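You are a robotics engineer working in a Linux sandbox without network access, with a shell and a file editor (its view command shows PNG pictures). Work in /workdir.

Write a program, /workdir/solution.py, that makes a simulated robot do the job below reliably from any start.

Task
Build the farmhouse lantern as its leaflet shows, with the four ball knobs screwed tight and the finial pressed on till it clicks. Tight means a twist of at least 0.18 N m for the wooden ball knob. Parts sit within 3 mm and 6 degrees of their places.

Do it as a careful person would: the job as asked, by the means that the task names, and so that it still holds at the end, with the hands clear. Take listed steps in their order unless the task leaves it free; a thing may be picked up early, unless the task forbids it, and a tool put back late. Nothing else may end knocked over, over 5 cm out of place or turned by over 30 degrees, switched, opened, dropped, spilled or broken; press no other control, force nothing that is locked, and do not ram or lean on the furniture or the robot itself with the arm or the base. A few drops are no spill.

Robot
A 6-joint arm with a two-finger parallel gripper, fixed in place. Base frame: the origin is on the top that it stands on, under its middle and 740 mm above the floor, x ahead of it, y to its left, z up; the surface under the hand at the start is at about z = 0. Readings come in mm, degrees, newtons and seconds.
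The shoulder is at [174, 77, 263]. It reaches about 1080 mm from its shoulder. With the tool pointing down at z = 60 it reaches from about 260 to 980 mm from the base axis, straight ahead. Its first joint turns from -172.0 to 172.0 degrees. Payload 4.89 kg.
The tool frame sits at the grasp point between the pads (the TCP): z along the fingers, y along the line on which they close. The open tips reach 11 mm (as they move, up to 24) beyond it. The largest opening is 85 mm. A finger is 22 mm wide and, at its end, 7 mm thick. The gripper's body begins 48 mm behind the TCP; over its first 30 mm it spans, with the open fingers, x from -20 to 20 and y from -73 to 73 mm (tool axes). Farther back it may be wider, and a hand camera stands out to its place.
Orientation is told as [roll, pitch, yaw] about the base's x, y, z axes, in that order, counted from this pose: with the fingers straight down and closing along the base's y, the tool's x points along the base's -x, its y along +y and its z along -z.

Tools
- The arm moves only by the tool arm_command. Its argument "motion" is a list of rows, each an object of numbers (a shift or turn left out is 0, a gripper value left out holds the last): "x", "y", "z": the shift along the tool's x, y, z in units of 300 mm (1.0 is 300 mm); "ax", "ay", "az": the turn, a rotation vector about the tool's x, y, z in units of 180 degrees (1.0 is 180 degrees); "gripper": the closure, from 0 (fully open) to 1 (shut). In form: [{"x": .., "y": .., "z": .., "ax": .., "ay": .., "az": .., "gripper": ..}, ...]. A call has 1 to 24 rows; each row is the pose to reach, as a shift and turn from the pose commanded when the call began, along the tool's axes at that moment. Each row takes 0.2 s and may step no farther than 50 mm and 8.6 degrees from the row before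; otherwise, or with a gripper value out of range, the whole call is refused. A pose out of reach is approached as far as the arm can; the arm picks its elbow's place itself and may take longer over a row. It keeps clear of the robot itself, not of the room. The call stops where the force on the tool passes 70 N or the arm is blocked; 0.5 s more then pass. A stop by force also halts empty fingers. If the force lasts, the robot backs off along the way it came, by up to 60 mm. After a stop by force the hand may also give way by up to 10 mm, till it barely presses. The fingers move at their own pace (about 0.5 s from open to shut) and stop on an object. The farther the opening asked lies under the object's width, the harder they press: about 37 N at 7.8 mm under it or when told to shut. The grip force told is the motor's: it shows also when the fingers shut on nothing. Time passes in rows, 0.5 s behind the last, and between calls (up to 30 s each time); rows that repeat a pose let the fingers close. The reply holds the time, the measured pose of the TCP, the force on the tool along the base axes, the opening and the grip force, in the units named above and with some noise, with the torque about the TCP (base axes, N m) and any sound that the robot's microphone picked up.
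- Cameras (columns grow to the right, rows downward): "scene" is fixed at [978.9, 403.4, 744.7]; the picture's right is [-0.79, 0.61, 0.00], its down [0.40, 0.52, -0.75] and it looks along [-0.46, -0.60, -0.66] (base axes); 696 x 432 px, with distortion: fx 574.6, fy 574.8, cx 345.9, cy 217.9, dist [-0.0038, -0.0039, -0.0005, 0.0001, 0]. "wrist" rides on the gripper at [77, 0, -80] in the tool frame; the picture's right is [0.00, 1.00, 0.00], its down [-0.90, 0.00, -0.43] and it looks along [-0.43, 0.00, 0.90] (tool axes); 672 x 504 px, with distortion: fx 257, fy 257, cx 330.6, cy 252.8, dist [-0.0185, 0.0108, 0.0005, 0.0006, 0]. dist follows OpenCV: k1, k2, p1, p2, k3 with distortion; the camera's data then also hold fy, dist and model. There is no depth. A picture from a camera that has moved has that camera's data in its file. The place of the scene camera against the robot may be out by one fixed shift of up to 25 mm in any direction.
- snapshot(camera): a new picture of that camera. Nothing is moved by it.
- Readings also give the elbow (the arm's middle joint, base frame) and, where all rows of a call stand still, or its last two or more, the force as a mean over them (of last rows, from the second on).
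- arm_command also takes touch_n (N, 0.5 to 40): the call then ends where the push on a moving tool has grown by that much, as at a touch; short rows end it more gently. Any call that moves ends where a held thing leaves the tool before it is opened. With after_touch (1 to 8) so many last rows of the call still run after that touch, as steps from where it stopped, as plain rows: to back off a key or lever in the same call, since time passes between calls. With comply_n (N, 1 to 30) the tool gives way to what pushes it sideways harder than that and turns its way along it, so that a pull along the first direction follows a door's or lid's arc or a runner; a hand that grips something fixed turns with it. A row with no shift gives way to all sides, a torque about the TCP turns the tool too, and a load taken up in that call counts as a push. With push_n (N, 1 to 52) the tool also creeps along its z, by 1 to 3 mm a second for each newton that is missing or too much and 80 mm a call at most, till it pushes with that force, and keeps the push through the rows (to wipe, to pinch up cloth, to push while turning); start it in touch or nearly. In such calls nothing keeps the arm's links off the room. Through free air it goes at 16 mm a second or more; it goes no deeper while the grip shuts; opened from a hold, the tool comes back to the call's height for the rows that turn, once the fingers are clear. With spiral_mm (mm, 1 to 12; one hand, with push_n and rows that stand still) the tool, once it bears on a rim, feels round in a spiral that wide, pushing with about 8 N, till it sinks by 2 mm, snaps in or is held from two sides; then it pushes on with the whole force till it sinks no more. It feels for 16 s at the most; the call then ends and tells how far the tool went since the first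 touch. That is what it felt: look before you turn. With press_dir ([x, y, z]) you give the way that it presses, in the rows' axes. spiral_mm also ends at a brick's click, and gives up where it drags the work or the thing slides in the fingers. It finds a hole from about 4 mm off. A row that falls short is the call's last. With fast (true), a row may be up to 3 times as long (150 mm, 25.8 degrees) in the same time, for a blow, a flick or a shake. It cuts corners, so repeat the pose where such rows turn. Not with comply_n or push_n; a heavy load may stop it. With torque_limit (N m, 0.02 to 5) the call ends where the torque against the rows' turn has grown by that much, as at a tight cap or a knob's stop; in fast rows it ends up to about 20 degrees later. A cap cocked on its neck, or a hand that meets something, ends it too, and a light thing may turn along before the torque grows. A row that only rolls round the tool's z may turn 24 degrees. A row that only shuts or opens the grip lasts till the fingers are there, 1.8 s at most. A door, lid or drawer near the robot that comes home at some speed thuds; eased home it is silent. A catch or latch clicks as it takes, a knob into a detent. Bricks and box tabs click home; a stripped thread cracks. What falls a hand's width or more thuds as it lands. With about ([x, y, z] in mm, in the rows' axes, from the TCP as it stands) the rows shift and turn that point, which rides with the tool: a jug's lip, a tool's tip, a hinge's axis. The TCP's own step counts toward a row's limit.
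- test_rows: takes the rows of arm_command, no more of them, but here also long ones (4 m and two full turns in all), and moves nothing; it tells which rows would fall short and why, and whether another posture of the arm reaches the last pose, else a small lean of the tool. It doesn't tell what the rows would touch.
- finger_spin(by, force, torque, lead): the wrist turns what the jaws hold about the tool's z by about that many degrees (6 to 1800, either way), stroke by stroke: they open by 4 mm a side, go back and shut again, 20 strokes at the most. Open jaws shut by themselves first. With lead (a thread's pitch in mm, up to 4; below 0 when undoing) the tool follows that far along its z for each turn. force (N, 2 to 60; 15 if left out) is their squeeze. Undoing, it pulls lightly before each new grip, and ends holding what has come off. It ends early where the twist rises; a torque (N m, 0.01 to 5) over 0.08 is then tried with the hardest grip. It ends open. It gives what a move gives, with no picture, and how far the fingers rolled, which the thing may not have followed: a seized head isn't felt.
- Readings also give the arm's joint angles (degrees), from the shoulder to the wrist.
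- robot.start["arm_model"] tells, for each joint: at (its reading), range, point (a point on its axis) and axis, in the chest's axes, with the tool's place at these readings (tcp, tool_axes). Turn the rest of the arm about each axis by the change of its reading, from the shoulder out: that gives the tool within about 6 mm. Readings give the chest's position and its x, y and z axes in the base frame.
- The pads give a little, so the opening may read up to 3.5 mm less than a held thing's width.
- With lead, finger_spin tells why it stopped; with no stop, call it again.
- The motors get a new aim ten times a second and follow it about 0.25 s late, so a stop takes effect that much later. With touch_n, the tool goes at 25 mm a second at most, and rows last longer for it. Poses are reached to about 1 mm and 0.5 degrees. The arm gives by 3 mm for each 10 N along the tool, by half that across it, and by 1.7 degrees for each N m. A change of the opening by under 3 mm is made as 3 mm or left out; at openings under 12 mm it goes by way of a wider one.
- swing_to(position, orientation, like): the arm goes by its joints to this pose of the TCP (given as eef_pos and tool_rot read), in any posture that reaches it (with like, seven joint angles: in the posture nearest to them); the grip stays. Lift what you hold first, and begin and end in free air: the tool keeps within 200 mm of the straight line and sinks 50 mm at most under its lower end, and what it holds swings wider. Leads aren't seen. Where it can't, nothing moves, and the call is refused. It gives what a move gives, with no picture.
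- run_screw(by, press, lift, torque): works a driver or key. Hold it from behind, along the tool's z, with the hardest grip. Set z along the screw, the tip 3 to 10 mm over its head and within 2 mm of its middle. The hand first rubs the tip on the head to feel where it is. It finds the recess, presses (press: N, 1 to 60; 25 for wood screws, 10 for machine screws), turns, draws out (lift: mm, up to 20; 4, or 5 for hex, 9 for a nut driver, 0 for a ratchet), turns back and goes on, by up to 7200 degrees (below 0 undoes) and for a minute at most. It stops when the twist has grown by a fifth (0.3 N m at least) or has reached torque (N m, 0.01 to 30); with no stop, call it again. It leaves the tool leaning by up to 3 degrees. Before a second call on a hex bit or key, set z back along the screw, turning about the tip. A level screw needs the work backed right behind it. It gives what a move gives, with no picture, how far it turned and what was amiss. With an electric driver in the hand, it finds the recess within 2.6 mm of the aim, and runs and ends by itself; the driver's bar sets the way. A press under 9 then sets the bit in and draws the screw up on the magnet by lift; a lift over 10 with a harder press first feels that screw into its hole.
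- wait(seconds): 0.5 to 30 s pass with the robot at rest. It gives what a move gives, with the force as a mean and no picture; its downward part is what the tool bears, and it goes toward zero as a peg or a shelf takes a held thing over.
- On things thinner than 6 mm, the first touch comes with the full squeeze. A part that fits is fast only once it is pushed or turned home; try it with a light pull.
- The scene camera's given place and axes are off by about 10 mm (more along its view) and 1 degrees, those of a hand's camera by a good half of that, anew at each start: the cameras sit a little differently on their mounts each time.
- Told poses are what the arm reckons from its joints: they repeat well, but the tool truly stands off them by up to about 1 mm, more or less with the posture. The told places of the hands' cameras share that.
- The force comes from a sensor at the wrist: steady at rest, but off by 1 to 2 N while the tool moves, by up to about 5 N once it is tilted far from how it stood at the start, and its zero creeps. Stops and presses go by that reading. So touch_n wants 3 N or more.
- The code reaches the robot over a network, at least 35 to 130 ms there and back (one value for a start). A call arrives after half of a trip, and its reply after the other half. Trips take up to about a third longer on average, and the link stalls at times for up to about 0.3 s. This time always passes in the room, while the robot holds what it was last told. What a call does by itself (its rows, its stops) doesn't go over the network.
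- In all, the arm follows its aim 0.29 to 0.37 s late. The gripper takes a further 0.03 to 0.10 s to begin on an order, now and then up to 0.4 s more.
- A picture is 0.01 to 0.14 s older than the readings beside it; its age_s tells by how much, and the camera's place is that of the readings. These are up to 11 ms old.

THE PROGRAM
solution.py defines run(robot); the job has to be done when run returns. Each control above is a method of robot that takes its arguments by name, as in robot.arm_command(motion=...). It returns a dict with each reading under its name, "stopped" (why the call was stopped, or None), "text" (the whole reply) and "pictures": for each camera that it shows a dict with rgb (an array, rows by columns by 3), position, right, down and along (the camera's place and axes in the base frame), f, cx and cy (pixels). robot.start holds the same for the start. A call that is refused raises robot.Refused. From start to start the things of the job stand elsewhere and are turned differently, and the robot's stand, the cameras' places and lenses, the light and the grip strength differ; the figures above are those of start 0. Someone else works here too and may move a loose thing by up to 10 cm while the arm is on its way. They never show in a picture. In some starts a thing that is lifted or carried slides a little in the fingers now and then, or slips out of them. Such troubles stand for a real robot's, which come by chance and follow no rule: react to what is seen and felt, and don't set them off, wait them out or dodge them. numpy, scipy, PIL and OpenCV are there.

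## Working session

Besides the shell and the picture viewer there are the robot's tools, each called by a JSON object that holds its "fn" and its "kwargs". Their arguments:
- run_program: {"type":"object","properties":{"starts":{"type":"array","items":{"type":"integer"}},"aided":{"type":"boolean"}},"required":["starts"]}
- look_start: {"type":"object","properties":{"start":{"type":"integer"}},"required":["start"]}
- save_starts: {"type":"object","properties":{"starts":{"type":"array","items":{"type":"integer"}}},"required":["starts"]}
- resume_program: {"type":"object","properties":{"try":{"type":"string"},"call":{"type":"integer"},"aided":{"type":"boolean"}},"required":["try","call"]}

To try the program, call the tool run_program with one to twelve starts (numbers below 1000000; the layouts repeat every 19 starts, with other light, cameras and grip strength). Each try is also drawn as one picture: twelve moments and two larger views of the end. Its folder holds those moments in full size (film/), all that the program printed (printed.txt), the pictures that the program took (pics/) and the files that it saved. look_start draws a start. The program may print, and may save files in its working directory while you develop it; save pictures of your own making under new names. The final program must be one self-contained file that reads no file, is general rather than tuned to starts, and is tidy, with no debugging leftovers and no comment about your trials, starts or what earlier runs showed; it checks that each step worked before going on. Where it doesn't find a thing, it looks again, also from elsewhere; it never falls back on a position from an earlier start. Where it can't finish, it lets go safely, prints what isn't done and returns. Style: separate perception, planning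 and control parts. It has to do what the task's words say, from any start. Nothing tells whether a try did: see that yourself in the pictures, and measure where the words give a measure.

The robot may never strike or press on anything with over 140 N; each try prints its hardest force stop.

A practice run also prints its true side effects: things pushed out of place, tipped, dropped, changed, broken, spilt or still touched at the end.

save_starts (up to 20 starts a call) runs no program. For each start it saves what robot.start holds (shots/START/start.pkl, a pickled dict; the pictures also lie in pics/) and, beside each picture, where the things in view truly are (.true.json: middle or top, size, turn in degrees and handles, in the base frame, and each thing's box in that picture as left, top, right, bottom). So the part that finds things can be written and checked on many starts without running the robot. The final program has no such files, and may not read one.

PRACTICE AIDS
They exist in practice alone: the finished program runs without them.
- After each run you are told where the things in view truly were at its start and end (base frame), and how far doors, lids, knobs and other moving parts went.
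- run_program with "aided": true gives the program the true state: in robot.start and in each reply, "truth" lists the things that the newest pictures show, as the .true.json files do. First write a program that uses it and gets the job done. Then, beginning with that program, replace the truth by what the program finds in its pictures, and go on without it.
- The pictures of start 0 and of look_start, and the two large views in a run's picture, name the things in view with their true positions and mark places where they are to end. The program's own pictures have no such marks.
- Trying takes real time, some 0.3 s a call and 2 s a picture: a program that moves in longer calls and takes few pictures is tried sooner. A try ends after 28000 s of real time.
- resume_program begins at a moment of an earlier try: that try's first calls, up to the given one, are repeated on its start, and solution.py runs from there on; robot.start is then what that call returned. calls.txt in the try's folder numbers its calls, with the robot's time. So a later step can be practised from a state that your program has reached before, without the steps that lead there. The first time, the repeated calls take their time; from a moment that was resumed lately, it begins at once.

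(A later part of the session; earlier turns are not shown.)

{"fn": "run_program", "kwargs": {"starts": [59,69,71,68,72,74,61,75,60,62]}}

```text
start 59: the program ran to its end; ended at 1558 s after 607 calls; force stops 0; side effects: none; picture: runs/024_start59/film.png
truly, at the start (base frame, mm): slate lantern base middle [417.0, -205.0, 98.0], turned -70.0 degrees; candle cup middle [466.0, -437.0, 20.0], turned -4.0 degrees; flameless candle middle [435.0, -359.0, 51.0], turned 79.0 degrees; lantern rail middle [244.0, -170.0, 16.0], turned -178.0 degrees; lantern rail middle [646.0, -148.0, 16.0], turned 42.0 degrees; lantern rail middle [244.0, -227.0, 16.0], turned -179.0 degrees; lantern rail middle [614.0, -227.0, 16.0], turned 177.0 degrees; white spindle middle [313.0, -403.0, 49.0], turned 13.0 degrees; white spindle middle [679.0, -420.0, 49.0], turned -152.0 degrees; white spindle middle [236.0, -456.0, 49.0], turned 154.0 degrees; white spindle middle [587.0, -455.0, 49.0], turned -20.0 degrees; lantern rail middle [244.0, -284.0, 16.0], turned -180.0 degrees; lantern rail middle [614.0, -284.0, 16.0], turned 176.0 degrees; lantern rail middle [244.0, -341.0, 16.0], turned 179.0 degrees; lantern rail middle [614.0, -341.0, 16.0], turned 175.0 degrees; lantern roof middle [26.0, -400.0, 37.0], turned 83.0 degrees
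truly, at the end (base frame, mm): slate lantern base middle [417.0, -204.0, 98.0], turned -70.0 degrees; candle cup middle [417.0, -205.0, 42.0], turned 2.0 degrees; flameless candle middle [417.0, -205.0, 85.0], turned 99.0 degrees; lantern rail middle [434.0, -251.0, 160.0], turned -160.0 degrees; lantern rail middle [464.0, -187.0, 52.0], turned 110.0 degrees; lantern rail middle [399.0, -158.0, 160.0], turned -160.0 degrees; white spindle middle [446.0, -140.0, 99.0], turned 18.0 degrees; white spindle middle [480.0, -234.0, 99.0], turned -15.0 degrees; lantern rail middle [434.0, -251.0, 38.0], turned -160.0 degrees; lantern rail middle [400.0, -157.0, 38.0], turned -160.0 degrees; lantern rail middle [464.0, -187.0, 146.0], turned 110.0 degrees; lantern rail middle [370.0, -222.0, 52.0], turned -70.0 degrees; lantern roof middle [417.0, -204.0, 195.0], turned 110.0 degrees; wooden ball knob middle [387.0, -268.0, 190.0], turned 62.0 degrees; wooden ball knob middle [447.0, -140.0, 190.0], turned 10.0 degrees; wooden ball knob middle [353.0, -174.0, 190.0], turned 31.0 degrees
The lantern is built.

start 69: the program ran to its end; ended at 1606 s after 672 calls; force stops 0; side effects: none; picture: runs/024_start69/film.png
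truly, at the start (base frame, mm): slate lantern base middle [424.0, -100.0, 95.0], turned 121.0 degrees; candle cup middle [474.0, -410.0, 20.0], turned -180.0 degrees; flameless candle middle [353.0, -431.0, 51.0], turned 106.0 degrees; lantern rail middle [244.0, -170.0, 16.0], turned -178.0 degrees; lantern rail middle [614.0, -169.0, 16.0], turned 178.0 degrees; lantern rail middle [244.0, -227.0, 16.0], turned -179.0 degrees; lantern rail middle [763.0, -198.0, 16.0], turned 170.0 degrees; white spindle middle [266.0, -392.0, 49.0], turned -143.0 degrees; white spindle middle [373.0, -364.0, 49.0], turned 96.0 degrees; white spindle middle [241.0, -466.0, 49.0], turned 179.0 degrees; white spindle middle [672.0, -436.0, 49.0], turned 109.0 degrees; lantern rail middle [244.0, -284.0, 16.0], turned -180.0 degrees; lantern rail middle [614.0, -283.0, 16.0], turned 176.0 degrees; lantern rail middle [244.0, -341.0, 16.0], turned 179.0 degrees; lantern rail middle [614.0, -340.0, 16.0], turned 175.0 degrees; lantern roof middle [47.0, -345.0, 37.0], turned -140.0 degrees
truly, at the end (base frame, mm): slate lantern base middle [423.0, -99.0, 95.0], turned 121.0 degrees; candle cup middle [424.0, -102.0, 39.0], turned -164.0 degrees; flameless candle middle [424.0, -98.0, 82.0], turned 92.0 degrees; lantern rail middle [448.0, -136.0, 160.0], turned -149.0 degrees; lantern rail middle [398.0, -60.0, 32.0], turned -149.0 degrees; lantern rail middle [397.0, -51.0, 153.0], turned -149.0 degrees; lantern rail middle [466.0, -77.0, 48.0], turned 121.0 degrees; white spindle middle [440.0, -31.0, 91.0], turned -142.0 degrees; white spindle middle [405.0, -166.0, 100.0], turned 180.0 degrees; white spindle middle [491.0, -116.0, 98.0], turned 110.0 degrees; lantern rail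 middle [450.0, -145.0, 38.0], turned -149.0 degrees; lantern rail middle [381.0, -127.0, 50.0], turned 121.0 degrees; lantern rail middle [466.0, -69.0, 141.0], turned 121.0 degrees; lantern roof middle [422.0, -91.0, 191.0], turned -149.0 degrees; wooden ball knob middle [353.0, -75.0, 184.0], turned 44.0 degrees; wooden ball knob middle [491.0, -109.0, 189.0], turned -128.0 degrees
The lantern is built.

start 71: the program ran to its end; ended at 1865 s after 830 calls; force stops 0; side effects: none; picture: runs/024_start71/film.png
truly, at the start (base frame, mm): slate lantern base middle [368.0, -249.0, 98.0], turned 73.0 degrees; candle cup middle [453.0, -391.0, 20.0], turned -93.0 degrees; flameless candle middle [335.0, -410.0, 51.0], turned 180.0 degrees; lantern rail middle [219.0, -136.0, 16.0], turned -87.0 degrees; lantern rail middle [565.0, -170.0, 16.0], turned 178.0 degrees; lantern rail middle [195.0, -227.0, 16.0], turned -179.0 degrees; lantern rail middle [565.0, -227.0, 16.0], turned 177.0 degrees; white spindle middle [245.0, -457.0, 49.0], turned 22.0 degrees; white spindle middle [514.0, -463.0, 49.0], turned 69.0 degrees; white spindle middle [104.0, -269.0, 49.0], turned -179.0 degrees; white spindle middle [565.0, -463.0, 49.0], turned 81.0 degrees; lantern rail middle [195.0, -284.0, 16.0], turned 180.0 degrees; lantern rail middle [565.0, -284.0, 16.0], turned 176.0 degrees; lantern rail middle [195.0, -341.0, 16.0], turned 179.0 degrees; lantern rail middle [563.0, -361.0, 16.0], turned -18.0 degrees; lantern roof middle [-45.0, -379.0, 37.0], turned 123.0 degrees
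truly, at the end (base frame, mm): slate lantern base middle [366.0, -248.0, 98.0], turned 73.0 degrees; candle cup middle [366.0, -248.0, 42.0], turned -96.0 degrees; flameless candle middle [366.0, -248.0, 85.0], turned 178.0 degrees; lantern rail middle [414.0, -263.0, 160.0], turned -107.0 degrees; lantern rail middle [381.0, -200.0, 146.0], turned 163.0 degrees; lantern rail middle [319.0, -233.0, 160.0], turned -108.0 degrees; lantern rail middle [351.0, -295.0, 52.0], turned 162.0 degrees; white spindle middle [333.0, -185.0, 99.0], turned 18.0 degrees; white spindle middle [429.0, -215.0, 99.0], turned -180.0 degrees; white spindle middle [398.0, -311.0, 99.0], turned 79.0 degrees; lantern rail middle [318.0, -233.0, 38.0], turned -107.0 degrees; lantern rail middle [414.0, -263.0, 38.0], turned -108.0 degrees; lantern rail middle [381.0, -200.0, 52.0], turned 163.0 degrees; lantern rail middle [351.0, -295.0, 146.0], turned -18.0 degrees; lantern roof middle [366.0, -248.0, 195.0], turned 163.0 degrees; wooden ball knob middle [399.0, -310.0, 190.0], turned -148.0 degrees
The lantern is built.

start 68: the program ran to its end; ended at 2354 s after 1193 calls; force stops 0; side effects: none; picture: runs/024_start68/film.png
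truly, at the start (base frame, mm): slate lantern base middle [380.0, -250.0, 98.0], turned -179.0 degrees; candle cup middle [453.0, -444.0, 20.0], turned 95.0 degrees; flameless candle middle [317.0, -421.0, 51.0], turned 137.0 degrees; lantern rail middle [268.0, -83.0, 12.0], turned 128.0 degrees; lantern rail middle [542.0, -177.0, 16.0], turned 24.0 degrees; lantern rail middle [173.0, -118.0, 15.0], turned -91.0 degrees; lantern rail middle [721.0, -139.0, 16.0], turned -107.0 degrees; white spindle middle [448.0, -359.0, 49.0], turned 165.0 degrees; white spindle middle [392.0, -402.0, 49.0], turned -76.0 degrees; white spindle middle [100.0, -515.0, 12.0], turned -1.0 degrees; white spindle middle [583.0, -412.0, 49.0], turned -179.0 degrees; lantern rail middle [196.0, -282.0, 16.0], turned -179.0 degrees; lantern rail middle [566.0, -276.0, 16.0], turned 177.0 degrees; lantern rail middle [197.0, -463.0, 16.0], turned -178.0 degrees; lantern rail middle [567.0, -333.0, 16.0], turned 176.0 degrees; lantern roof middle [43.0, -330.0, 37.0], turned -178.0 degrees
truly, at the end (base frame, mm): slate lantern base middle [380.0, -250.0, 98.0], turned -179.0 degrees; candle cup middle [380.0, -250.0, 42.0], turned 95.0 degrees; flameless candle middle [379.0, -250.0, 85.0], turned 85.0 degrees; lantern rail middle [381.0, -300.0, 38.0], turned 1.0 degrees; lantern rail middle [430.0, -249.0, 52.0], turned -89.0 degrees; white spindle middle [329.0, -201.0, 99.0], turned 162.0 degrees; white spindle middle [430.0, -299.0, 99.0], turned -130.0 degrees; white spindle middle [429.0, -199.0, 99.0], turned -179.0 degrees; lantern rail middle [429.0, -249.0, 146.0], turned -90.0 degrees; lantern rail middle [379.0, -199.0, 38.0], turned -179.0 degrees; lantern rail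 middle [329.0, -250.0, 52.0], turned -89.0 degrees; lantern rail middle [330.0, -250.0, 146.0], turned 91.0 degrees; lantern roof middle [380.0, -249.0, 195.0], turned -180.0 degrees; wooden ball knob middle [429.0, -199.0, 190.0], turned -174.0 degrees; wooden ball knob middle [430.0, -299.0, 190.0], turned 112.0 degrees; wooden ball knob middle [330.0, -300.0, 190.0], turned 22.0 degrees
The lantern is built.

start 72: the program ran to its end; ended at 1799 s after 760 calls; force stops 0; side effects: none; picture: runs/024_start72/film.png
truly, at the start (base frame, mm): slate lantern base middle [430.0, -89.0, 94.0], turned 88.0 degrees; candle cup middle [474.0, -402.0, 20.0], turned 166.0 degrees; flameless candle middle [388.0, -414.0, 51.0], turned 180.0 degrees; lantern rail middle [242.0, -127.0, 15.0], turned -87.0 degrees; lantern rail middle [701.0, -123.0, 12.0], turned 180.0 degrees; lantern rail middle [249.0, -231.0, 16.0], turned -179.0 degrees; lantern rail middle [619.0, -232.0, 16.0], turned 177.0 degrees; white spindle middle [597.0, -400.0, 49.0], turned 3.0 degrees; white spindle middle [688.0, -441.0, 49.0], turned -55.0 degrees; white spindle middle [55.0, -429.0, 49.0], turned 16.0 degrees; white spindle middle [411.0, -319.0, 49.0], turned -26.0 degrees; lantern rail middle [249.0, -288.0, 16.0], turned 180.0 degrees; lantern rail middle [640.0, -286.0, 16.0], turned -173.0 degrees; lantern rail middle [249.0, -345.0, 16.0], turned 179.0 degrees; lantern rail middle [619.0, -346.0, 16.0], turned 175.0 degrees; lantern roof middle [84.0, -333.0, 37.0], turned -178.0 degrees
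truly, at the end (base frame, mm): slate lantern base middle [429.0, -87.0, 94.0], turned 88.0 degrees; candle cup middle [429.0, -91.0, 38.0], turned -165.0 degrees; flameless candle middle [430.0, -87.0, 81.0], turned 174.0 degrees; lantern rail middle [479.0, -84.0, 156.0], turned -92.0 degrees; lantern rail middle [430.0, -34.0, 138.0], turned 178.0 degrees; lantern rail middle [427.0, -140.0, 52.0], turned 178.0 degrees; white spindle middle [477.0, -138.0, 99.0], turned -56.0 degrees; white spindle middle [480.0, -38.0, 91.0], turned 13.0 degrees; white spindle middle [380.0, -35.0, 91.0], turned -27.0 degrees; lantern rail middle [379.0, -90.0, 34.0], turned -92.0 degrees; lantern rail middle [431.0, -40.0, 44.0], turned 178.0 degrees; lantern rail middle [479.0, -93.0, 34.0], turned -92.0 degrees; lantern rail middle [427.0, -133.0, 145.0], turned 178.0 degrees; lantern roof middle [429.0, -79.0, 190.0], turned 178.0 degrees; wooden ball knob middle [381.0, -29.0, 182.0], turned 107.0 degrees; wooden ball knob middle [478.0, -131.0, 189.0], turned 53.0 degrees
The lantern is built.

start 74: the program ran to its end; ended at 1649 s after 710 calls; force stops 0; side effects: none; picture: runs/024_start74/film.png
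truly, at the start (base frame, mm): slate lantern base middle [484.0, -142.0, 97.0], turned 113.0 degrees; candle cup middle [502.0, -443.0, 20.0], turned -180.0 degrees; flameless candle middle [433.0, -320.0, 51.0], turned -91.0 degrees; lantern rail middle [294.0, -170.0, 16.0], turned -178.0 degrees; lantern rail middle [658.0, -2.0, 7.0], turned 39.0 degrees; lantern rail middle [294.0, -227.0, 16.0], turned -179.0 degrees; lantern rail middle [664.0, -226.0, 16.0], turned 177.0 degrees; white spindle middle [488.0, -282.0, 49.0], turned 141.0 degrees; white spindle middle [550.0, -301.0, 49.0], turned 46.0 degrees; white spindle middle [213.0, -458.0, 49.0], turned 8.0 degrees; white spindle middle [684.0, -442.0, 49.0], turned -89.0 degrees; lantern rail middle [294.0, -284.0, 16.0], turned -180.0 degrees; lantern rail middle [664.0, -283.0, 16.0], turned 176.0 degrees; lantern rail middle [305.0, -429.0, 16.0], turned 29.0 degrees; lantern rail middle [664.0, -340.0, 16.0], turned 175.0 degrees; lantern roof middle [69.0, -342.0, 37.0], turned -165.0 degrees
truly, at the end (base frame, mm): slate lantern base middle [486.0, -138.0, 96.0], turned 111.0 degrees; candle cup middle [486.0, -140.0, 41.0], turned -174.0 degrees; flameless candle middle [486.0, -138.0, 84.0], turned -108.0 degrees; lantern rail middle [503.0, -182.0, 161.0], turned -159.0 degrees; lantern rail middle [468.0, -95.0, 34.0], turned 20.0 degrees; lantern rail middle [503.0, -187.0, 39.0], turned -159.0 degrees; white spindle middle [551.0, -167.0, 99.0], turned 52.0 degrees; white spindle middle [514.0, -74.0, 94.0], turned -98.0 degrees; lantern rail middle [467.0, -89.0, 156.0], turned -159.0 degrees; lantern rail middle [532.0, -118.0, 143.0], turned 111.0 degrees; lantern rail middle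 [532.0, -122.0, 50.0], turned 111.0 degrees; lantern roof middle [485.0, -133.0, 193.0], turned -159.0 degrees; wooden ball knob middle [457.0, -198.0, 192.0], turned 116.0 degrees; wooden ball knob middle [514.0, -69.0, 185.0], turned -84.0 degrees; wooden ball knob middle [421.0, -105.0, 187.0], turned -173.0 degrees; wooden ball knob middle [550.0, -162.0, 190.0], turned -68.0 degrees
The lantern is built.

start 61: the program ran to its end; ended at 1694 s after 744 calls; force stops 0; side effects: none; picture: runs/024_start61/film.png
truly, at the start (base frame, mm): slate lantern base middle [437.0, -246.0, 98.0], turned -180.0 degrees; candle cup middle [482.0, -401.0, 20.0], turned -180.0 degrees; flameless candle middle [392.0, -401.0, 51.0], turned -180.0 degrees; lantern rail middle [286.0, -122.0, 16.0], turned 39.0 degrees; lantern rail middle [756.0, -172.0, 16.0], turned -3.0 degrees; lantern rail middle [274.0, -216.0, 16.0], turned 5.0 degrees; lantern rail middle [622.0, -217.0, 16.0], turned 177.0 degrees; white spindle middle [322.0, -435.0, 49.0], turned -54.0 degrees; white spindle middle [552.0, -442.0, 49.0], turned -51.0 degrees; white spindle middle [228.0, -455.0, 49.0], turned 74.0 degrees; white spindle middle [653.0, -450.0, 49.0], turned 111.0 degrees; lantern rail middle [97.0, -318.0, 16.0], turned -16.0 degrees; lantern rail middle [622.0, -274.0, 16.0], turned 176.0 degrees; lantern rail middle [247.0, -371.0, 16.0], turned 177.0 degrees; lantern rail middle [662.0, -357.0, 16.0], turned -137.0 degrees; lantern roof middle [84.0, -439.0, 37.0], turned 90.0 degrees
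truly, at the end (base frame, mm): slate lantern base middle [435.0, -245.0, 98.0], turned -180.0 degrees; candle cup middle [435.0, -245.0, 42.0], turned -180.0 degrees; flameless candle middle [436.0, -245.0, 85.0], turned -180.0 degrees; lantern rail middle [436.0, -295.0, 160.0], turned 0.0 degrees; lantern rail middle [486.0, -244.0, 146.0], turned -90.0 degrees; lantern rail middle [435.0, -295.0, 38.0], turned 1.0 degrees; lantern rail middle [385.0, -245.0, 52.0], turned 91.0 degrees; white spindle middle [385.0, -196.0, 99.0], turned -54.0 degrees; white spindle middle [486.0, -294.0, 99.0], turned -51.0 degrees; white spindle middle [486.0, -194.0, 99.0], turned 76.0 degrees; lantern rail middle [435.0, -195.0, 160.0], turned 1.0 degrees; lantern rail middle [435.0, -195.0, 38.0], turned -179.0 degrees; lantern rail middle [485.0, -245.0, 52.0], turned -90.0 degrees; lantern roof middle [435.0, -244.0, 195.0], turned 90.0 degrees; wooden ball knob middle [385.0, -195.0, 190.0], turned 2.0 degrees; wooden ball knob middle [386.0, -295.0, 190.0], turned -128.0 degrees
The lantern is built.

start 75: the program ran to its end; ended at 1562 s after 655 calls; force stops 0; side effects: none; picture: runs/024_start75/film.png
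truly, at the start (base frame, mm): slate lantern base middle [429.0, -255.0, 98.0], turned -180.0 degrees; candle cup middle [486.0, -415.0, 20.0], turned 65.0 degrees; flameless candle middle [391.0, -383.0, 51.0], turned 134.0 degrees; lantern rail middle [265.0, -107.0, 14.0], turned 86.0 degrees; lantern rail middle [614.0, -169.0, 16.0], turned 178.0 degrees; lantern rail middle [244.0, -227.0, 16.0], turned -179.0 degrees; lantern rail middle [611.0, -92.0, 7.0], turned 13.0 degrees; white spindle middle [294.0, -420.0, 49.0], turned -180.0 degrees; white spindle middle [680.0, -396.0, 49.0], turned 110.0 degrees; white spindle middle [236.0, -461.0, 49.0], turned 68.0 degrees; white spindle middle [619.0, -443.0, 49.0], turned -46.0 degrees; lantern rail middle [244.0, -284.0, 16.0], turned -180.0 degrees; lantern rail middle [614.0, -283.0, 16.0], turned 176.0 degrees; lantern rail middle [244.0, -341.0, 16.0], turned 179.0 degrees; lantern rail middle [614.0, -340.0, 16.0], turned 175.0 degrees; lantern roof middle [51.0, -396.0, 37.0], turned 18.0 degrees
truly, at the end (base frame, mm): slate lantern base middle [428.0, -254.0, 98.0], turned -180.0 degrees; candle cup middle [428.0, -255.0, 42.0], turned 50.0 degrees; flameless candle middle [428.0, -255.0, 85.0], turned 119.0 degrees; lantern rail middle [428.0, -304.0, 160.0], turned 0.0 degrees; lantern rail middle [479.0, -254.0, 52.0], turned 90.0 degrees; lantern rail middle [428.0, -205.0, 160.0], turned -180.0 degrees; lantern rail middle [478.0, -255.0, 146.0], turned 90.0 degrees; white spindle middle [478.0, -204.0, 99.0], turned -180.0 degrees; white spindle middle [378.0, -204.0, 99.0], turned 109.0 degrees; white spindle middle [478.0, -304.0, 99.0], turned -46.0 degrees; lantern rail middle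 [428.0, -205.0, 38.0], turned -180.0 degrees; lantern rail middle [429.0, -304.0, 38.0], turned -180.0 degrees; lantern rail middle [378.0, -255.0, 52.0], turned 90.0 degrees; lantern rail middle [378.0, -254.0, 146.0], turned 90.0 degrees; lantern roof middle [428.0, -254.0, 195.0], turned 0.0 degrees; wooden ball knob middle [378.0, -205.0, 190.0], turned 90.0 degrees
The lantern is built.

start 60: the program ran to its end; ended at 1747 s after 861 calls; force stops 0; side effects: none; picture: runs/024_start60/film.png
truly, at the start (base frame, mm): slate lantern base middle [456.0, -186.0, 98.0], turned -93.0 degrees; candle cup middle [495.0, -402.0, 20.0], turned -73.0 degrees; flameless candle middle [384.0, -410.0, 51.0], turned -180.0 degrees; lantern rail middle [274.0, -113.0, 7.0], turned -4.0 degrees; lantern rail middle [613.0, -228.0, 16.0], turned -93.0 degrees; lantern rail middle [263.0, -195.0, 16.0], turned -143.0 degrees; lantern rail middle [602.0, -34.0, 7.0], turned 176.0 degrees; white spindle middle [319.0, -417.0, 49.0], turned 8.0 degrees; white spindle middle [603.0, -395.0, 49.0], turned 69.0 degrees; white spindle middle [137.0, -299.0, 49.0], turned 129.0 degrees; white spindle middle [632.0, -461.0, 49.0], turned -17.0 degrees; lantern rail middle [244.0, -284.0, 16.0], turned -180.0 degrees; lantern rail middle [418.0, -316.0, 16.0], turned 11.0 degrees; lantern rail middle [244.0, -341.0, 16.0], turned 179.0 degrees; lantern rail middle [689.0, -374.0, 16.0], turned -85.0 degrees; lantern roof middle [52.0, -421.0, 37.0], turned -157.0 degrees
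truly, at the end (base frame, mm): slate lantern base middle [455.0, -186.0, 98.0], turned -93.0 degrees; candle cup middle [455.0, -186.0, 42.0], turned -76.0 degrees; flameless candle middle [455.0, -187.0, 85.0], turned -169.0 degrees; lantern rail middle [505.0, -189.0, 160.0], turned 86.0 degrees; lantern rail middle [405.0, -183.0, 38.0], turned -94.0 degrees; lantern rail middle [457.0, -137.0, 146.0], turned 176.0 degrees; lantern rail middle [452.0, -236.0, 52.0], turned 176.0 degrees; white spindle middle [408.0, -134.0, 99.0], turned 5.0 degrees; white spindle middle [502.0, -240.0, 99.0], turned 65.0 degrees; white spindle middle [507.0, -140.0, 99.0], turned -21.0 degrees; lantern rail middle [458.0, -137.0, 52.0], turned 177.0 degrees; lantern rail middle [452.0, -236.0, 146.0], turned 176.0 degrees; lantern rail middle [505.0, -190.0, 38.0], turned -94.0 degrees; lantern roof middle [454.0, -186.0, 195.0], turned 177.0 degrees; wooden ball knob middle [402.0, -233.0, 190.0], turned 171.0 degrees; wooden ball knob middle [408.0, -133.0, 190.0], turned 86.0 degrees
Stopped because the hand can't get at the knob. Not done: knob, finial.

start 62: the program ran to its end; ended at 1753 s after 691 calls; force stops 0; side effects: none; picture: runs/024_start62/film.png
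truly, at the start (base frame, mm): slate lantern base middle [430.0, -255.0, 98.0], turned -180.0 degrees; candle cup middle [686.0, -432.0, 20.0], turned -88.0 degrees; flameless candle middle [407.0, -425.0, 51.0], turned 149.0 degrees; lantern rail middle [262.0, -117.0, 13.0], turned 18.0 degrees; lantern rail middle [593.0, -52.0, 7.0], turned -85.0 degrees; lantern rail middle [245.0, -227.0, 16.0], turned -179.0 degrees; lantern rail middle [713.0, -49.0, 7.0], turned 36.0 degrees; white spindle middle [291.0, -401.0, 49.0], turned 5.0 degrees; white spindle middle [528.0, -402.0, 49.0], turned 164.0 degrees; white spindle middle [226.0, -330.0, 49.0], turned -55.0 degrees; white spindle middle [589.0, -460.0, 49.0], turned 86.0 degrees; lantern rail middle [245.0, -284.0, 16.0], turned -180.0 degrees; lantern rail middle [615.0, -284.0, 16.0], turned 176.0 degrees; lantern rail middle [170.0, -388.0, 16.0], turned -87.0 degrees; lantern rail middle [615.0, -341.0, 16.0], turned 175.0 degrees; lantern roof middle [-12.0, -360.0, 36.0], turned 113.0 degrees
truly, at the end (base frame, mm): slate lantern base middle [429.0, -254.0, 98.0], turned 180.0 degrees; candle cup middle [429.0, -255.0, 42.0], turned -88.0 degrees; flameless candle middle [429.0, -255.0, 85.0], turned 116.0 degrees; lantern rail middle [429.0, -305.0, 160.0], turned 0.0 degrees; lantern rail middle [379.0, -255.0, 52.0], turned -90.0 degrees; lantern rail middle [429.0, -204.0, 160.0], turned 180.0 degrees; lantern rail middle [479.0, -255.0, 146.0], turned 90.0 degrees; white spindle middle [478.0, -305.0, 99.0], turned 5.0 degrees; white spindle middle [479.0, -205.0, 99.0], turned 164.0 degrees; white spindle middle [379.0, -204.0, 99.0], turned -55.0 degrees; lantern rail middle [430.0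, -205.0, 38.0], turned 180.0 degrees; lantern rail middle [479.0, -255.0, 52.0], turned -90.0 degrees; lantern rail middle [428.0, -304.0, 38.0], turned 180.0 degrees; lantern roof middle [430.0, -255.0, 195.0], turned 90.0 degrees; wooden ball knob middle [379.0, -204.0, 190.0], turned 59.0 degrees; wooden ball knob middle [379.0, -304.0, 190.0], turned -9.0 degrees
The lantern is built.
```

```bash
cd /workdir; ls; ls runs | tail -15; cat dev/tr.sh; wc -l src/*.py
```

```text
dev
pics
runs
shots
sol_022_dev.py
solution.py
src
src_bak6
src_bak7
start0
v
023_start50
023_start51
023_start52
023_start54
023_start55
024_start59
024_start60
024_start61
024_start62
024_start68
024_start69
024_start71
024_start72
024_start74
024_start75
#!/bin/bash
for d in runs/$1_*; do echo "== ${d:5} $(grep -c 'leant' $d/log.txt) leant, $(grep -c 'fall short' $d/log.txt) short; $(tail -n 3 $d/printed.txt | head -3 | tr '\n' ' ' | cut -c1-100)"; grep -E "TROUBLE|nudge|\] tow |=====|Traceback" $d/log.txt | awk '/=====/{s=$3" "$4; next} {print "  "s": "$0}' | cut -c1-${2:-130}; done
   118 src/00_head.py
    38 src/10_shapes.py
   197 src/11_solids.py
   116 src/12_kit.py
   149 src/20_camera.py
   113 src/21_fit.py
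   252 src/22_search.py
    64 src/23_fixtures.py
   202 src/30_room.py
   256 src/31_plans.py
    98 src/40_arm.py
   486 src/50_job.py
  2089 total
```

```bash
cd /workdir; dev/tr.sh 024 2>&1 | cut -c1-220 | head -120
```

```text
== 024_start59 0 leant, 0 short; The lantern is built. 
== 024_start60 0 leant, 0 short; Stopped because the hand can't get at the knob. Not done: knob, finial. 
  18 knob: [531] TROUBLE the knob does not get tight
  18 knob: [669] TROUBLE the hand can't get at the knob
  18 knob: [693] TROUBLE the hand can't get at the knob
  18 knob: [720] TROUBLE the hand can't get at the knob
  18 knob: [743] TROUBLE the hand can't get at the knob
  18 knob: [766] TROUBLE the hand can't get at the knob
  18 knob: [789] TROUBLE the hand can't get at the knob
  18 knob: [812] TROUBLE the hand can't get at the knob
  18 knob: [835] TROUBLE the hand can't get at the knob
  18 knob: [858] TROUBLE the hand can't get at the knob
== 024_start61 0 leant, 0 short; The lantern is built. 
  12 rail: [339] TROUBLE the fingers met something on the way to the rail
  18 knob: [570] TROUBLE the knob was missed
== 024_start62 0 leant, 0 short; The lantern is built. 
  5 rail: [164] TROUBLE the rail slipped out of the fingers
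  14 roof: [463] TROUBLE the roof slipped out of the fingers
== 024_start68 0 leant, 1 short; The lantern is built. 
  1 candle: [69] TROUBLE the candle slipped out of the fingers
  9 spindle: [328] TROUBLE the spindle slipped out of the fingers
  9 spindle: [403] TROUBLE the fingers met something on the way to the spindle
  13 rail: [801] tow rail [ 173.2 -118.6   15.2] tilt 7.2 hd 88.8 sc 0.72 [179.4  -68.82  42.44] [86.6 50.   0. ] rail [232.  -58.
  13 rail: [802] TROUBLE a pose is out of the robot's reach
  13 rail: [826] tow rail [ 173.  -118.4   14.9] tilt 7.0 hd 88.8 sc 0.72 [178.41 -70.63  42.44] [86.6 50.   0. ] rail [231.8 -58.
== 024_start69 0 leant, 0 short; The lantern is built. 
  5 rail: [162] TROUBLE the rail was missed
== 024_start71 0 leant, 3 short; The lantern is built. 
  7 spindle: [217] TROUBLE the spindle slipped out of the fingers
  19 finial: [720] TROUBLE the finial is no longer where it was
  19 finial: [755] TROUBLE the finial is no longer where it was
== 024_start72 0 leant, 0 short; The lantern is built. 
  5 rail: [175] TROUBLE the rail is not firmly on its seat
  5 rail: [198] nudge [489.87 -40.92  88.48] [489.82 -41.71  78.09] [-0.43 -0.05 -0.9 ]
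  19 finial: [684] TROUBLE the finial is no longer where it was
== 024_start74 0 leant, 0 short; The lantern is built. 
  15 knob: [449] TROUBLE the knob is not firmly on its seat
  19 finial: [635] TROUBLE the finial is no longer where it was
== 024_start75 0 leant, 0 short; The lantern is built. 
```

```bash
cd /workdir; cat src/50_job.py
```

```text
# ======================================================================================================================
# The job
# ======================================================================================================================

TABLE_LOW, TABLE_HIGH = (-150, -600), (1050, 110)
SURVEY = [((600, -100, 290), 0, 0), ((830, -100, 270), 0, 0), ((800, -330, 270), 0, 0), ((800, -350, 270), -70, 0),
          ((600, -370, 290), -90, 0), ((400, -370, 290), -90, 0), ((190, -400, 290), -110, 0), ((130, -400, 290), -170, 0),
          ((300, -280, 290), -180, 0), ((500, -200, 290), -180, 0), ((500, -200, 290), -90, 25), ((500, -250, 290), 0, -20),
          ((400, -130, 290), 70, 0), ((680, -130, 290), 90, 0)]
SEARCH_PLACES = [np.array([x, y, FLOORS[1]]) for x in (30, 280, 540, 800) for y in (-480, -260, -40) if x > 100 or y < -300]
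SEARCH_REACH = 180.0
PROBES = [(0, 0), (0, 0), (1.8, 0), (-1.8, 0), (0, 1.8), (0, -1.8)]
ENTERED = {KNOB: 3.5, FINIAL: 4.0}    # how far these slip on to their pins before they resist
KNOB_TORQUE, KNOB_TIGHT, KNOB_PITCH = 0.26, 0.22, 1.0     # N m asked for, N m accepted, mm a turn
FINIAL_PUSHES = (20, 27, 34, 42)
CONE_HEIGHT = 38.7                    # where the tips of the nearly shut fingers bear on the finial


class Builder:
    def __init__(self, robot):
        self.arm, self.chain = Arm(robot), Chain(robot.start)
        self.room = None
        self.held = None          # the part in the hand, in the tool's frame
        self.width = None         # the opening at which it was gripped
        self.last_place = None    # where a part was last handled
        self.goal = None          # the pose for which the hand last set out
        self.doubts = []          # places where things may not be as they were last seen
        self.alarms = []          # what single pictures have called into question in the present step
        self.fast = False         # whether the part of the present step is screwed tight or has clicked

    # ---- moving ----

    def move(self, *keys, **options):
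        """Goes through the key poses; tells whether a touch ended the move."""
        stopped = self.arm.through(*keys, **options)
        if self.held and self.arm.opening < self.width - 5:
            name, self.held = self.held.shape.name, None
            self.doubts.append(self.arm.tool[:3, 3] * (1, 1, 0))
            raise Slipped(f"the {name} slipped out of the fingers")
        if stopped and "touch_n" not in options or self.arm.hindered:
            raise Blocked(f"the arm was stopped: {stopped}")
        return bool(stopped)

    def travel(self, goal, opening=None, then=None):
        """Goes over everything to a pose, if the robot can get there and on to a further one."""
        arm = self.arm
        keys = self.room.route(arm.aim, goal, max(arm.opening, opening or 0), self.held)
        ends = [goal] if then is None else [goal, then]
        self.goal = ends[-1]
        if not arm.can_follow(keys[:-1] + ends):
            self.room.shunned.append((self.goal, (0, 2)))
            raise OutOfReach("a pose is out of the robot's reach")
        self.move(*keys, opening=opening)

    # ---- looking ----

    def confirmed(self, good, alarm):
        """Whether a single picture bears out what is expected; if not, that is a trouble, unless a closer look has
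        twice found nothing amiss."""
        if not good and self.alarms.count(alarm) < 2:
            self.alarms.append(alarm)
            raise Trouble(alarm)
        return good

    def survey(self):
        """Looks over the whole table, calibrates the camera and finds the kit."""
        arm, views = self.arm, []
        self.move(shifted(arm.tool, max(300 - arm.tool[2, 3], 0) * EZ))
        for place, yaw, lean in SURVEY:
            self.move(pose(place, hand_down(yaw, lean)))
            views.append(arm.look())
        specks = calibrate(arm.camera, views)
        balance_colours(arm.camera, views, TABLE_LOW, TABLE_HIGH)
        parts = find_parts(views, TABLE_LOW, TABLE_HIGH, KIT)
        if not any(part.shape is BASE for part in parts):
            raise Trouble("the base was not found")
        parts = [examine(part, best_views(part, views, 8), parts) if part.shape is BASE else part for part in parts]
        for _ in range(3):
            refine_mount(arm.camera, [(part, best_views(part, views, 8)) for part in parts if part.score > 0.55], parts)
            parts = [fit(part, best_views(part, views, 8), stiffness(3, 3), (3, 2), parts) for part in parts]
        fixtures = Fixtures(Chart(views, TABLE_LOW, TABLE_HIGH), specks, [part for part in parts if part.shape in (BASE, ROOF)])
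        self.room = Room(self.chain, fixtures, [tidied(part) for part in parts])
        self.last_place = self.room.base.middle
        trace("survey", *[show(part) for part in self.room.parts], sep="\n")  #D

    def look_at(self, place, count, distance, screens=None):
        """Views of a place from several sides, past the screens or else past all parts round it."""
        views = []
        if screens is None:
            screens = [part for part in self.room.near(place, 150) if part.distance(place[None])[0] > 12]
        for tool in look_poses(self.room, place, self.arm.yaw, distance, views, screens):
            with contextlib.suppress(OutOfReach):
                self.travel(tool, None if self.held else FULL_OPENING)
                views.append(self.arm.look())
            if len(views) == count:
                break
        return views

    def recheck(self, part, views):
        """Puts a new fit of a loose part in the place of the old one; strikes the part out if it is not there."""
        room = self.room
        room.loose.remove(part)
        seen = examine(part, views, room.near(part.middle, 150))
        trace("examine", show(part), "->", show(seen), len(views))  #D
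        sketch(views[-1], [seen], room.near(part.middle, 150), views[:-1])  #D
        if not credible(seen):
            return None
        room.loose.append(seen)
        return seen

    def look_about(self, place):
        """Takes stock of the loose parts round a place."""
        room, views = self.room, self.look_at(place, 4, 210)
        for part in list(room.loose):
            if np.linalg.norm((part.middle - place)[:2]) < SEARCH_REACH and len(best_views(part, views)) > 1:
                self.recheck(part, best_views(part, views))
        found = find_parts(views, place[:2] - SEARCH_REACH, place[:2] + SEARCH_REACH, room.missing(), room.parts)
        trace("look about", place, [show(part) for part in found])  #D
        room.loose += [part for part in found if credible(part)]

    def find(self, step):
        """A loose part for the step, seen from close by; the table is searched if none is where it was."""
        places = [self.last_place] + sorted(SEARCH_PLACES, key=lambda place: np.linalg.norm(place - self.last_place))
        for _ in range(2 * len(places)):
            part = easiest(self.room, step, self.arm.yaw)
            if part:
                place = part.at(min(part.shape.height / 2, 25))
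                views = self.look_at(place, 3 if part.shape is KNOB else 2, 125 + part.shape.radius / 3)
                seen = self.recheck(part, views) if len(views) > 1 else part
                if seen:
                    return seen
                self.look_about(place * (1, 1, 0))
            elif places:
                self.look_about(places.pop(0))
        raise Trouble(f"no {step.shape.name} was found")

    def find_lantern(self):
        """Finds the lantern anew: it may have rocked on the mat's edge, or someone may have moved it."""
        room = self.room
        views = self.look_at(room.base.middle, 4, 270, screens=[])
        base = find_base(room.base, room.built, views, room.near(room.base.middle, 200)[len(room.lantern):])
        trace("lantern", show(room.base), "->", show(base), len(views))  #D
        if base.score < 0.35:
            raise Trouble("the lantern was not found")
        room.base = base

    def sight(self, step):
        """Sees the held part and what it goes on to in one picture."""
        room, view = self.room, self.arm.look()
        held, landmark = fit_held(self.held, view), room.landmark
        others = [part for part in room.lantern if part.shape is not landmark.shape] + [held]
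        seen = fit(landmark, [view], stiffness((3, 3, 0.5), (0.3, 0.3, 2)), (8, 4, 2, 2), others)
        base = room.base.moved(seen.pose @ inv(landmark.pose))
        shown = [held, seen]  #D
        if landmark.shape is ROOF:
            pin = step.pin.moved(base.pose)
            seen_pin = find_pin(pin, view, [held])
            base = base.moved(pose(seen_pin.middle - pin.middle))
            trace("pin %.2f" % seen_pin.score, seen_pin.middle - pin.middle); shown.append(seen_pin)  #D
        now = held.moved(inv(view.tool))  #D
        trace("sight held %.2f" % held.score, now.pose[:3, 3], (now.pose - self.held.pose)[:3, 3], turn_of(now.pose @ inv(self.held.pose)), "base %.2f" % seen.score, (base.at(178) - room.base.at(178)), turn_of(base.pose @ inv(room.base.pose)))  #D
        sketch(view, shown, others)  #D
        if self.confirmed(seen.score > 0.3, "the lantern is no longer where it was"):
            room.base = base
        if self.confirmed(held.score > 0.3, f"the {step.shape.name} has shifted in the fingers"):
            self.held = held.moved(inv(view.tool))

    def inspect(self, step):
        """Looks from several sides for the step's part on the lantern, at any height."""
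        room, seat = self.room, self.room.seat(step)
        views = self.look_at(seat.middle, 3, 190)
        room.threaded = find_threaded(seat, np.arange(0, step.rise, 9), views, room.lantern)
        if not room.threaded:
            self.doubts.append(room.base.middle * (1, 1, 0))

    def is_done(self, step):
        part = self.room.threaded
        return bool(part and part.score and np.linalg.norm(part.middle - self.room.seat(step).middle) < 3.5
                    and (self.fast or step.shape not in (KNOB, FINIAL)))

    # ---- handling ----

    def take(self, part, grasp):
        arm, room, name = self.arm, self.room, part.shape.name
        tool = grasp.tool(part)
        self.travel(backed(tool, APPROACH), grasp.opening, tool)
        view = arm.look()
        seen = fit(part, [view], stiffness((4, 4, 0.5), (0.7, 0.7, 4)), (8, 4, 2, 2), room.without(part).near(part.middle, 150))
        trace("pregrasp", show(part), "->", show(seen))  #D
        sketch(view, [seen])  #D
        self.last_place = part.middle * (1, 1, 0)
        self.doubts.append(self.last_place)
        if self.confirmed(seen.score > 0.55 * part.score and np.linalg.norm(seen.middle - part.middle) < 4,
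                          f"the {name} is no longer where it was"):
            part.pose = seen.pose
        tool = grasp.tool(part)
        self.move(backed(tool, 35))
        if self.move(tool, pace=10, touch_n=5) and np.linalg.norm((arm.tool - tool)[:3, 3]) > 2.5:
            room.shunned.append((tool, (1,)))
            raise Trouble(f"the fingers met something on the way to the {name}")
        arm.set_opening(0)
        held = Part(part.shape, inv(grasp.hand))
        held.pose[[0, 2], 3] = (inv(arm.tool) @ part.pose)[[0, 2], 3]
        view = arm.look()  #D
        trace("gripped %.2f" % fit_held(held, view).score, arm.opening, (fit_held(held, view).moved(inv(view.tool)).pose - held.pose)[:3, 3])  #D
        if not -5 < arm.opening - grasp.width < 3:
            raise Trouble(f"the {name} was missed")
        if part.shape is RAIL:
            self.confirmed(fit_held(held, arm.look()).score > 0.55, "the rail is not gripped where it should be")
        self.doubts.pop()
        self.room = room.without(part)
        self.held, self.width = held, arm.opening
        self.move(shifted(arm.aim, 25 * EZ), pace=15)

    def release(self, spare):
        self.arm.set_opening(self.width + spare)
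        self.held = None
        self.move(backed(self.arm.aim, 12), backed(self.arm.aim, APPROACH), pace=30)

    def set_down(self, down):
        """Sets the held part down on the mat."""
        arm, tool = self.arm, down.pose @ inv(self.held.pose)
        self.travel(shifted(tool, 30 * EZ), then=tool)
        self.move(shifted(tool, -4 * EZ), pace=6, touch_n=4)
        trace("down", (arm.tool - tool)[:3, 3])  #D
        self.last_place = down.middle * (1, 1, 0)
        if (arm.tool - tool)[2, 3] > 11:
            self.doubts.append(self.last_place)
            raise Trouble(f"something is in the way of setting the {down.shape.name} down")
        self.release(10)
        if down.shape is RAIL:
            down = resting(RAIL, spin(EZ, heading(down.pose[:3, 0])), self.last_place + FLOORS[1] * EZ)
        self.room.loose.append(tidied(Part(down.shape, down.pose, 1.0)))

    def put_aside(self):
        """Sets the held part down on a free place, the right way up if the hand's hold allows it."""
        arm, shape = self.arm, self.held.shape
        part, grasp = self.held.moved(arm.tool), Grasp(inv(self.held.pose), self.width, self.width + 10, 0, np.eye(4))
        for rot in (np.eye(3), spin(EY, 90), part.pose[:3, :3]):
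            down = clears_floor(shape, rot, grasp) and landing(self.room, part, grasp, rot, arm.yaw)
            if down:
                return self.set_down(down)
        raise Trouble(f"there is no room to set the {shape.name} down")

    def tow(self, part, step):
        """Draws a rail that the hand can't grip into the open, with the corner of a finger in its hole."""
        arm, room = self.arm, self.room
        plan = part.shape is RAIL and part.tilt < STANDING and plan_tow(room, part, step, arm.yaw)
        if not plan:
            raise Trouble(f"the hand can't get at the {step.shape.name}")
        tool, pull, after = plan
        trace("tow", show(part), tool[:3, 3], pull, show(after))  #D
        self.travel(backed(tool, APPROACH), POKE_OPENING, tool)
        self.move(backed(tool, 25))
        self.move(backed(tool, 12), shifted(tool, 5 * EZ), shifted(tool, -5 * EZ), pace=2.5, touch_n=3)
        self.move(shifted(arm.tool, -0.7 * EZ))
        self.move(shifted(arm.aim, pull), pace=4, touch_n=12)
        self.move(shifted(arm.aim, 12 * EZ), shifted(backed(arm.aim, APPROACH), 12 * EZ), pace=20)
        self.last_place = (part.middle + after.middle) / 2 * (1, 1, 0)
        part.pose = after.pose
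        self.look_about(self.last_place)

    def withdraw(self):
        """Gets the hand out from between things."""
        arm = self.arm
        if arm.tool[2, 3] < ROD_TOP + 80:
            if not self.held:
                arm.set_opening(min(arm.opening + 10, FULL_OPENING))
            self.move(backed(arm.aim, 40), shifted(backed(arm.aim, 40), 30 * EZ), pace=20)

    def pick(self, part, step):
        """Takes the part in the hand in the best way that the robot can reach; gives the plan, or None."""
        for _ in range(25):
            plan = plan_pick(self.room, part, step, self.arm.yaw)
            with contextlib.suppress(OutOfReach):
                if plan:
                    trace("plan", show(part), "merit %.0f" % plan[0].merit, "lean %.0f" % angle_between((part.pose @ plan[0].hand)[:3, 2], -EZ), plan[1] and show(plan[1]))  #D
                    self.take(part, plan[0])
                return plan
        return None

    def fetch(self, step):
        """Takes a part for the step in the hand, after standing it up or moving it if need be."""
        for _ in range(5):
            part = self.room.threaded or self.find(step)
            plan = self.pick(part, step)
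            if plan is None:
                self.tow(part, step)
            elif plan[1] is None:
                return
            else:
                self.set_down(plan[1])
        raise Trouble(f"the {step.shape.name} does not stay as it is set down")

    def wriggle(self, twist):
        """Circles the held part while it bears lightly on a ledge, so that it slips past it."""
        start = self.arm.aim
        self.move(*(start @ pose((0.7 + 0.5 * share) * level(1080 * share) + (1 + 1.5 * share) * EZ,
                                 spin(EZ, twist * np.sin(4 * np.pi * share))) for share in np.linspace(0, 1, 19)),
                  start @ pose(2.5 * EZ))

    def lower(self, step, aim, short):
        """Lowers the held part from over its entry; tells whether it went as deep as it should."""
        arm, up, stalls, left = self.arm, self.room.base.axis, 0, step.rise
        while True:
            self.move(shifted(aim, (short - 2) * up), pace=5, touch_n=5)
            before, left = left, (arm.tool - aim)[:3, 3] @ up
            trace("left", left, "rise", step.rise, "short", short, (inv(self.room.seat(step).pose) @ arm.tool @ self.held.pose)[:3, 3])  #D
            if left < (step.rise - ENTERED[step.shape] if step.shape in ENTERED else short + 3.5):
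                return True
            stalls += before - left < 8
            if stalls > (1 if left > step.rise - 12 else 3):
                return False
            self.wriggle(0.8 if step.shape in (RAIL, ROOF) else 0)

    def insert(self, step):
        """Threads the held part on and lowers it as far as the hand can go; gives the hand's pose for the seat."""
        room = self.room
        turn = seating(room, step, self.held, self.arm.yaw)
        if turn is None:
            raise Trouble(f"the hand has no room to set the {step.shape.name} on")
        tool, up = seated_hand(room, step, self.held, turn), room.base.axis
        self.travel(shifted(tool, max(step.rise, ROD_TOP - step.seat[2, 3] - 40) * up) @ pose(step.view_from),
                    then=shifted(tool, release_height(room, step, tool)[0] * up))
        if step.entry < ROD_TOP:
            self.sight(step)
        for probe in PROBES:
            self.move(shifted(seated_hand(room, step, self.held, turn), step.rise * up) @ pose(step.view_from), pace=30)
            self.sight(step)
            aim, up = seated_hand(room, step, self.held, turn) @ pose((*probe, 0)), room.base.axis
            short, gap = release_height(room, step, aim)
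            if not gap:
                raise Trouble(f"the hand has no room to set the {step.shape.name} on")
            self.move(shifted(aim, (step.rise + 14) * up), shifted(aim, (step.rise + 5) * up))
            if self.lower(step, aim, short):
                return aim
            self.move(shifted(aim, (step.rise + 10) * up), pace=15)
        raise Trouble(f"the {step.shape.name} does not go on")

    def screw_tight(self, seated):
        """Screws the knob between the fingers down its rod till the twist is high enough."""
        arm, up = self.arm, self.room.base.axis
        for _ in range(5):
            if arm.screw(1440, KNOB_TORQUE, KNOB_PITCH) >= KNOB_TIGHT:
                self.fast = True
                return self.release(14)
            if arm.opening < self.width / 2:
                break
            left = max((arm.tool - seated)[:3, 3] @ up, 0)
            self.move(pose(seated[:3, 3] + left * up, align(arm.tool[:3, 2], -up) @ arm.tool[:3, :3]))
        raise Trouble("the knob does not get tight")

    def screw_on_further(self, step):
        """Goes back to a knob that is on its rod, and tightens it."""
        room, knob, seat = self.room, self.room.threaded, self.room.seat(step)
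        rise = max((knob.middle - seat.middle) @ seat.axis, 0) * seat.axis
        grasp = best_grasp(room.without(knob), seat, top_grasps(seat, (0,)), self.arm.yaw)
        if not grasp:
            raise Trouble("the hand has no room to turn the knob")
        seated, self.width = grasp.tool(seat), grasp.width
        self.travel(backed(seated, APPROACH), grasp.opening, seated)
        self.move(shifted(seated, rise), pace=10, touch_n=5)
        self.screw_tight(seated)

    def press_home(self, step):
        """Presses on the cone of the finial, harder each time, till it clicks."""
        arm, seat = self.arm, self.room.seat(step)
        tool = pose(seat.at(CONE_HEIGHT + tip_reach(POKE_OPENING)), align(arm.tool[:3, 2], -seat.axis) @ arm.tool[:3, :3])
        self.travel(backed(tool, 40), POKE_OPENING, tool)
        self.move(backed(tool, 10))
        for push in FINIAL_PUSHES:
            if not arm.clicked:
                self.move(backed(tool, -1 - 0.7 * push), pace=2.5, touch_n=push)
                trace("pressed", push, (inv(tool) @ arm.tool)[:3, 3])  #D
        arm.through(backed(tool, 10), pace=10, opening=30)
        self.move(backed(tool, 50))
        self.fast = arm.clicked

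    def nudge(self, step):
        """Pushes down the higher end of a rail that has jammed on its rods."""
        seat = self.room.seat(step)
        plan = plan_nudge(self.room, self.room.threaded, seat, self.arm.yaw)
        if not plan:
            raise Trouble("the hand can't get at the jammed rail")
        first, last = plan
        trace("nudge", first[:3, 3], last[:3, 3], first[:3, 2])  #D
        above = shifted(first, 8 * seat.axis)
        self.travel(backed(above, APPROACH), NUDGE_OPENING, last)
        self.move(above, pace=20)
        self.move(shifted(last, -3 * seat.axis), pace=3, touch_n=10)
        self.move(above, backed(above, APPROACH), pace=20)

    def set_on(self, step):
        """Puts the held part on the lantern, and makes it fast if it is a knob or the finial."""
        self.fast = self.arm.clicked = False
        try:
            seated = self.insert(step)
        except Slipped:
            if np.linalg.norm((self.doubts[-1] - self.room.base.middle)[:2]) < BASE.radius:
                self.room.threaded = self.room.seat(step)
            raise
        self.room.threaded, self.held = self.room.seat(step), None
        if step.shape is KNOB:
            return self.screw_tight(seated)
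        self.release(10)
        if step.shape is FINIAL:
            self.press_home(step)

    def advance(self, step):
        """Does what the step still needs, and takes a look at the outcome."""
        part = self.room.threaded
        if part and step.shape is KNOB:
            self.screw_on_further(step)
        elif part and step.shape is FINIAL:
            self.press_home(step)
        elif part and step.shape is RAIL and (inv(self.room.base.pose) @ part.pose)[2, 3] < LEDGE - 6:
            self.nudge(step)
        else:
            self.fetch(step)
            self.set_on(step)
        seat = self.room.seat(step)
        self.room.threaded = find_threaded(seat, (0,), [self.arm.look()], self.room.lantern) or seat

    # ---- the whole job ----

    def recover(self, step):
        """Gets back to a known state after a trouble: the hand free and empty, and the table as it is now."""
        self.withdraw()
        self.find_lantern()
        if self.room.threaded:
            self.inspect(step)
        while self.doubts and not self.room.threaded:
            self.look_about(self.doubts.pop())
        if self.held:
            self.put_aside()

    def do_step(self, step):
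        for attempt in range(10):
            try:
                if attempt:
                    self.recover(step)
                if not self.is_done(step):
                    self.advance(step)
                if not self.is_done(step):
                    raise Trouble(f"the {step.shape.name} is not firmly on its seat")
                self.room.built.append(step)
                self.room.threaded, self.doubts, self.alarms = None, [], []
                return
            except Trouble as trouble:
                trace("TROUBLE", trouble)  #D
                if isinstance(trouble, Blocked) and self.goal is not None:
                    self.room.shunned.append((self.goal, (0, 2)))
                last = trouble
        raise last

    def build(self):
        if self.room is None:
            self.survey()
        for step in leaflet_steps()[len(self.room.built):]:
            checkpoint(self, step)  #D
            self.do_step(step)

    def leave(self):
        """Lets go of what is held, and takes the hand well clear."""
        for action in (self.withdraw, self.put_aside):
            with contextlib.suppress(Trouble):
                if self.held:
                    action()
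        with contextlib.suppress(Trouble):
            self.withdraw()
            self.move(shifted(self.arm.aim, max(380 - self.arm.tool[2, 3], 0) * EZ))


def run(robot):
    builder = Builder(robot)
    resume(builder)  #D
    try:
        builder.build()
        print("The lantern is built.")
    except Trouble as trouble:
        rest = leaflet_steps()[len(builder.room.built) if builder.room else 0:]
        print(f"Stopped because {trouble}. Not done: {', '.join(step.shape.name for step in rest)}.")
    finally:
        builder.leave()
```

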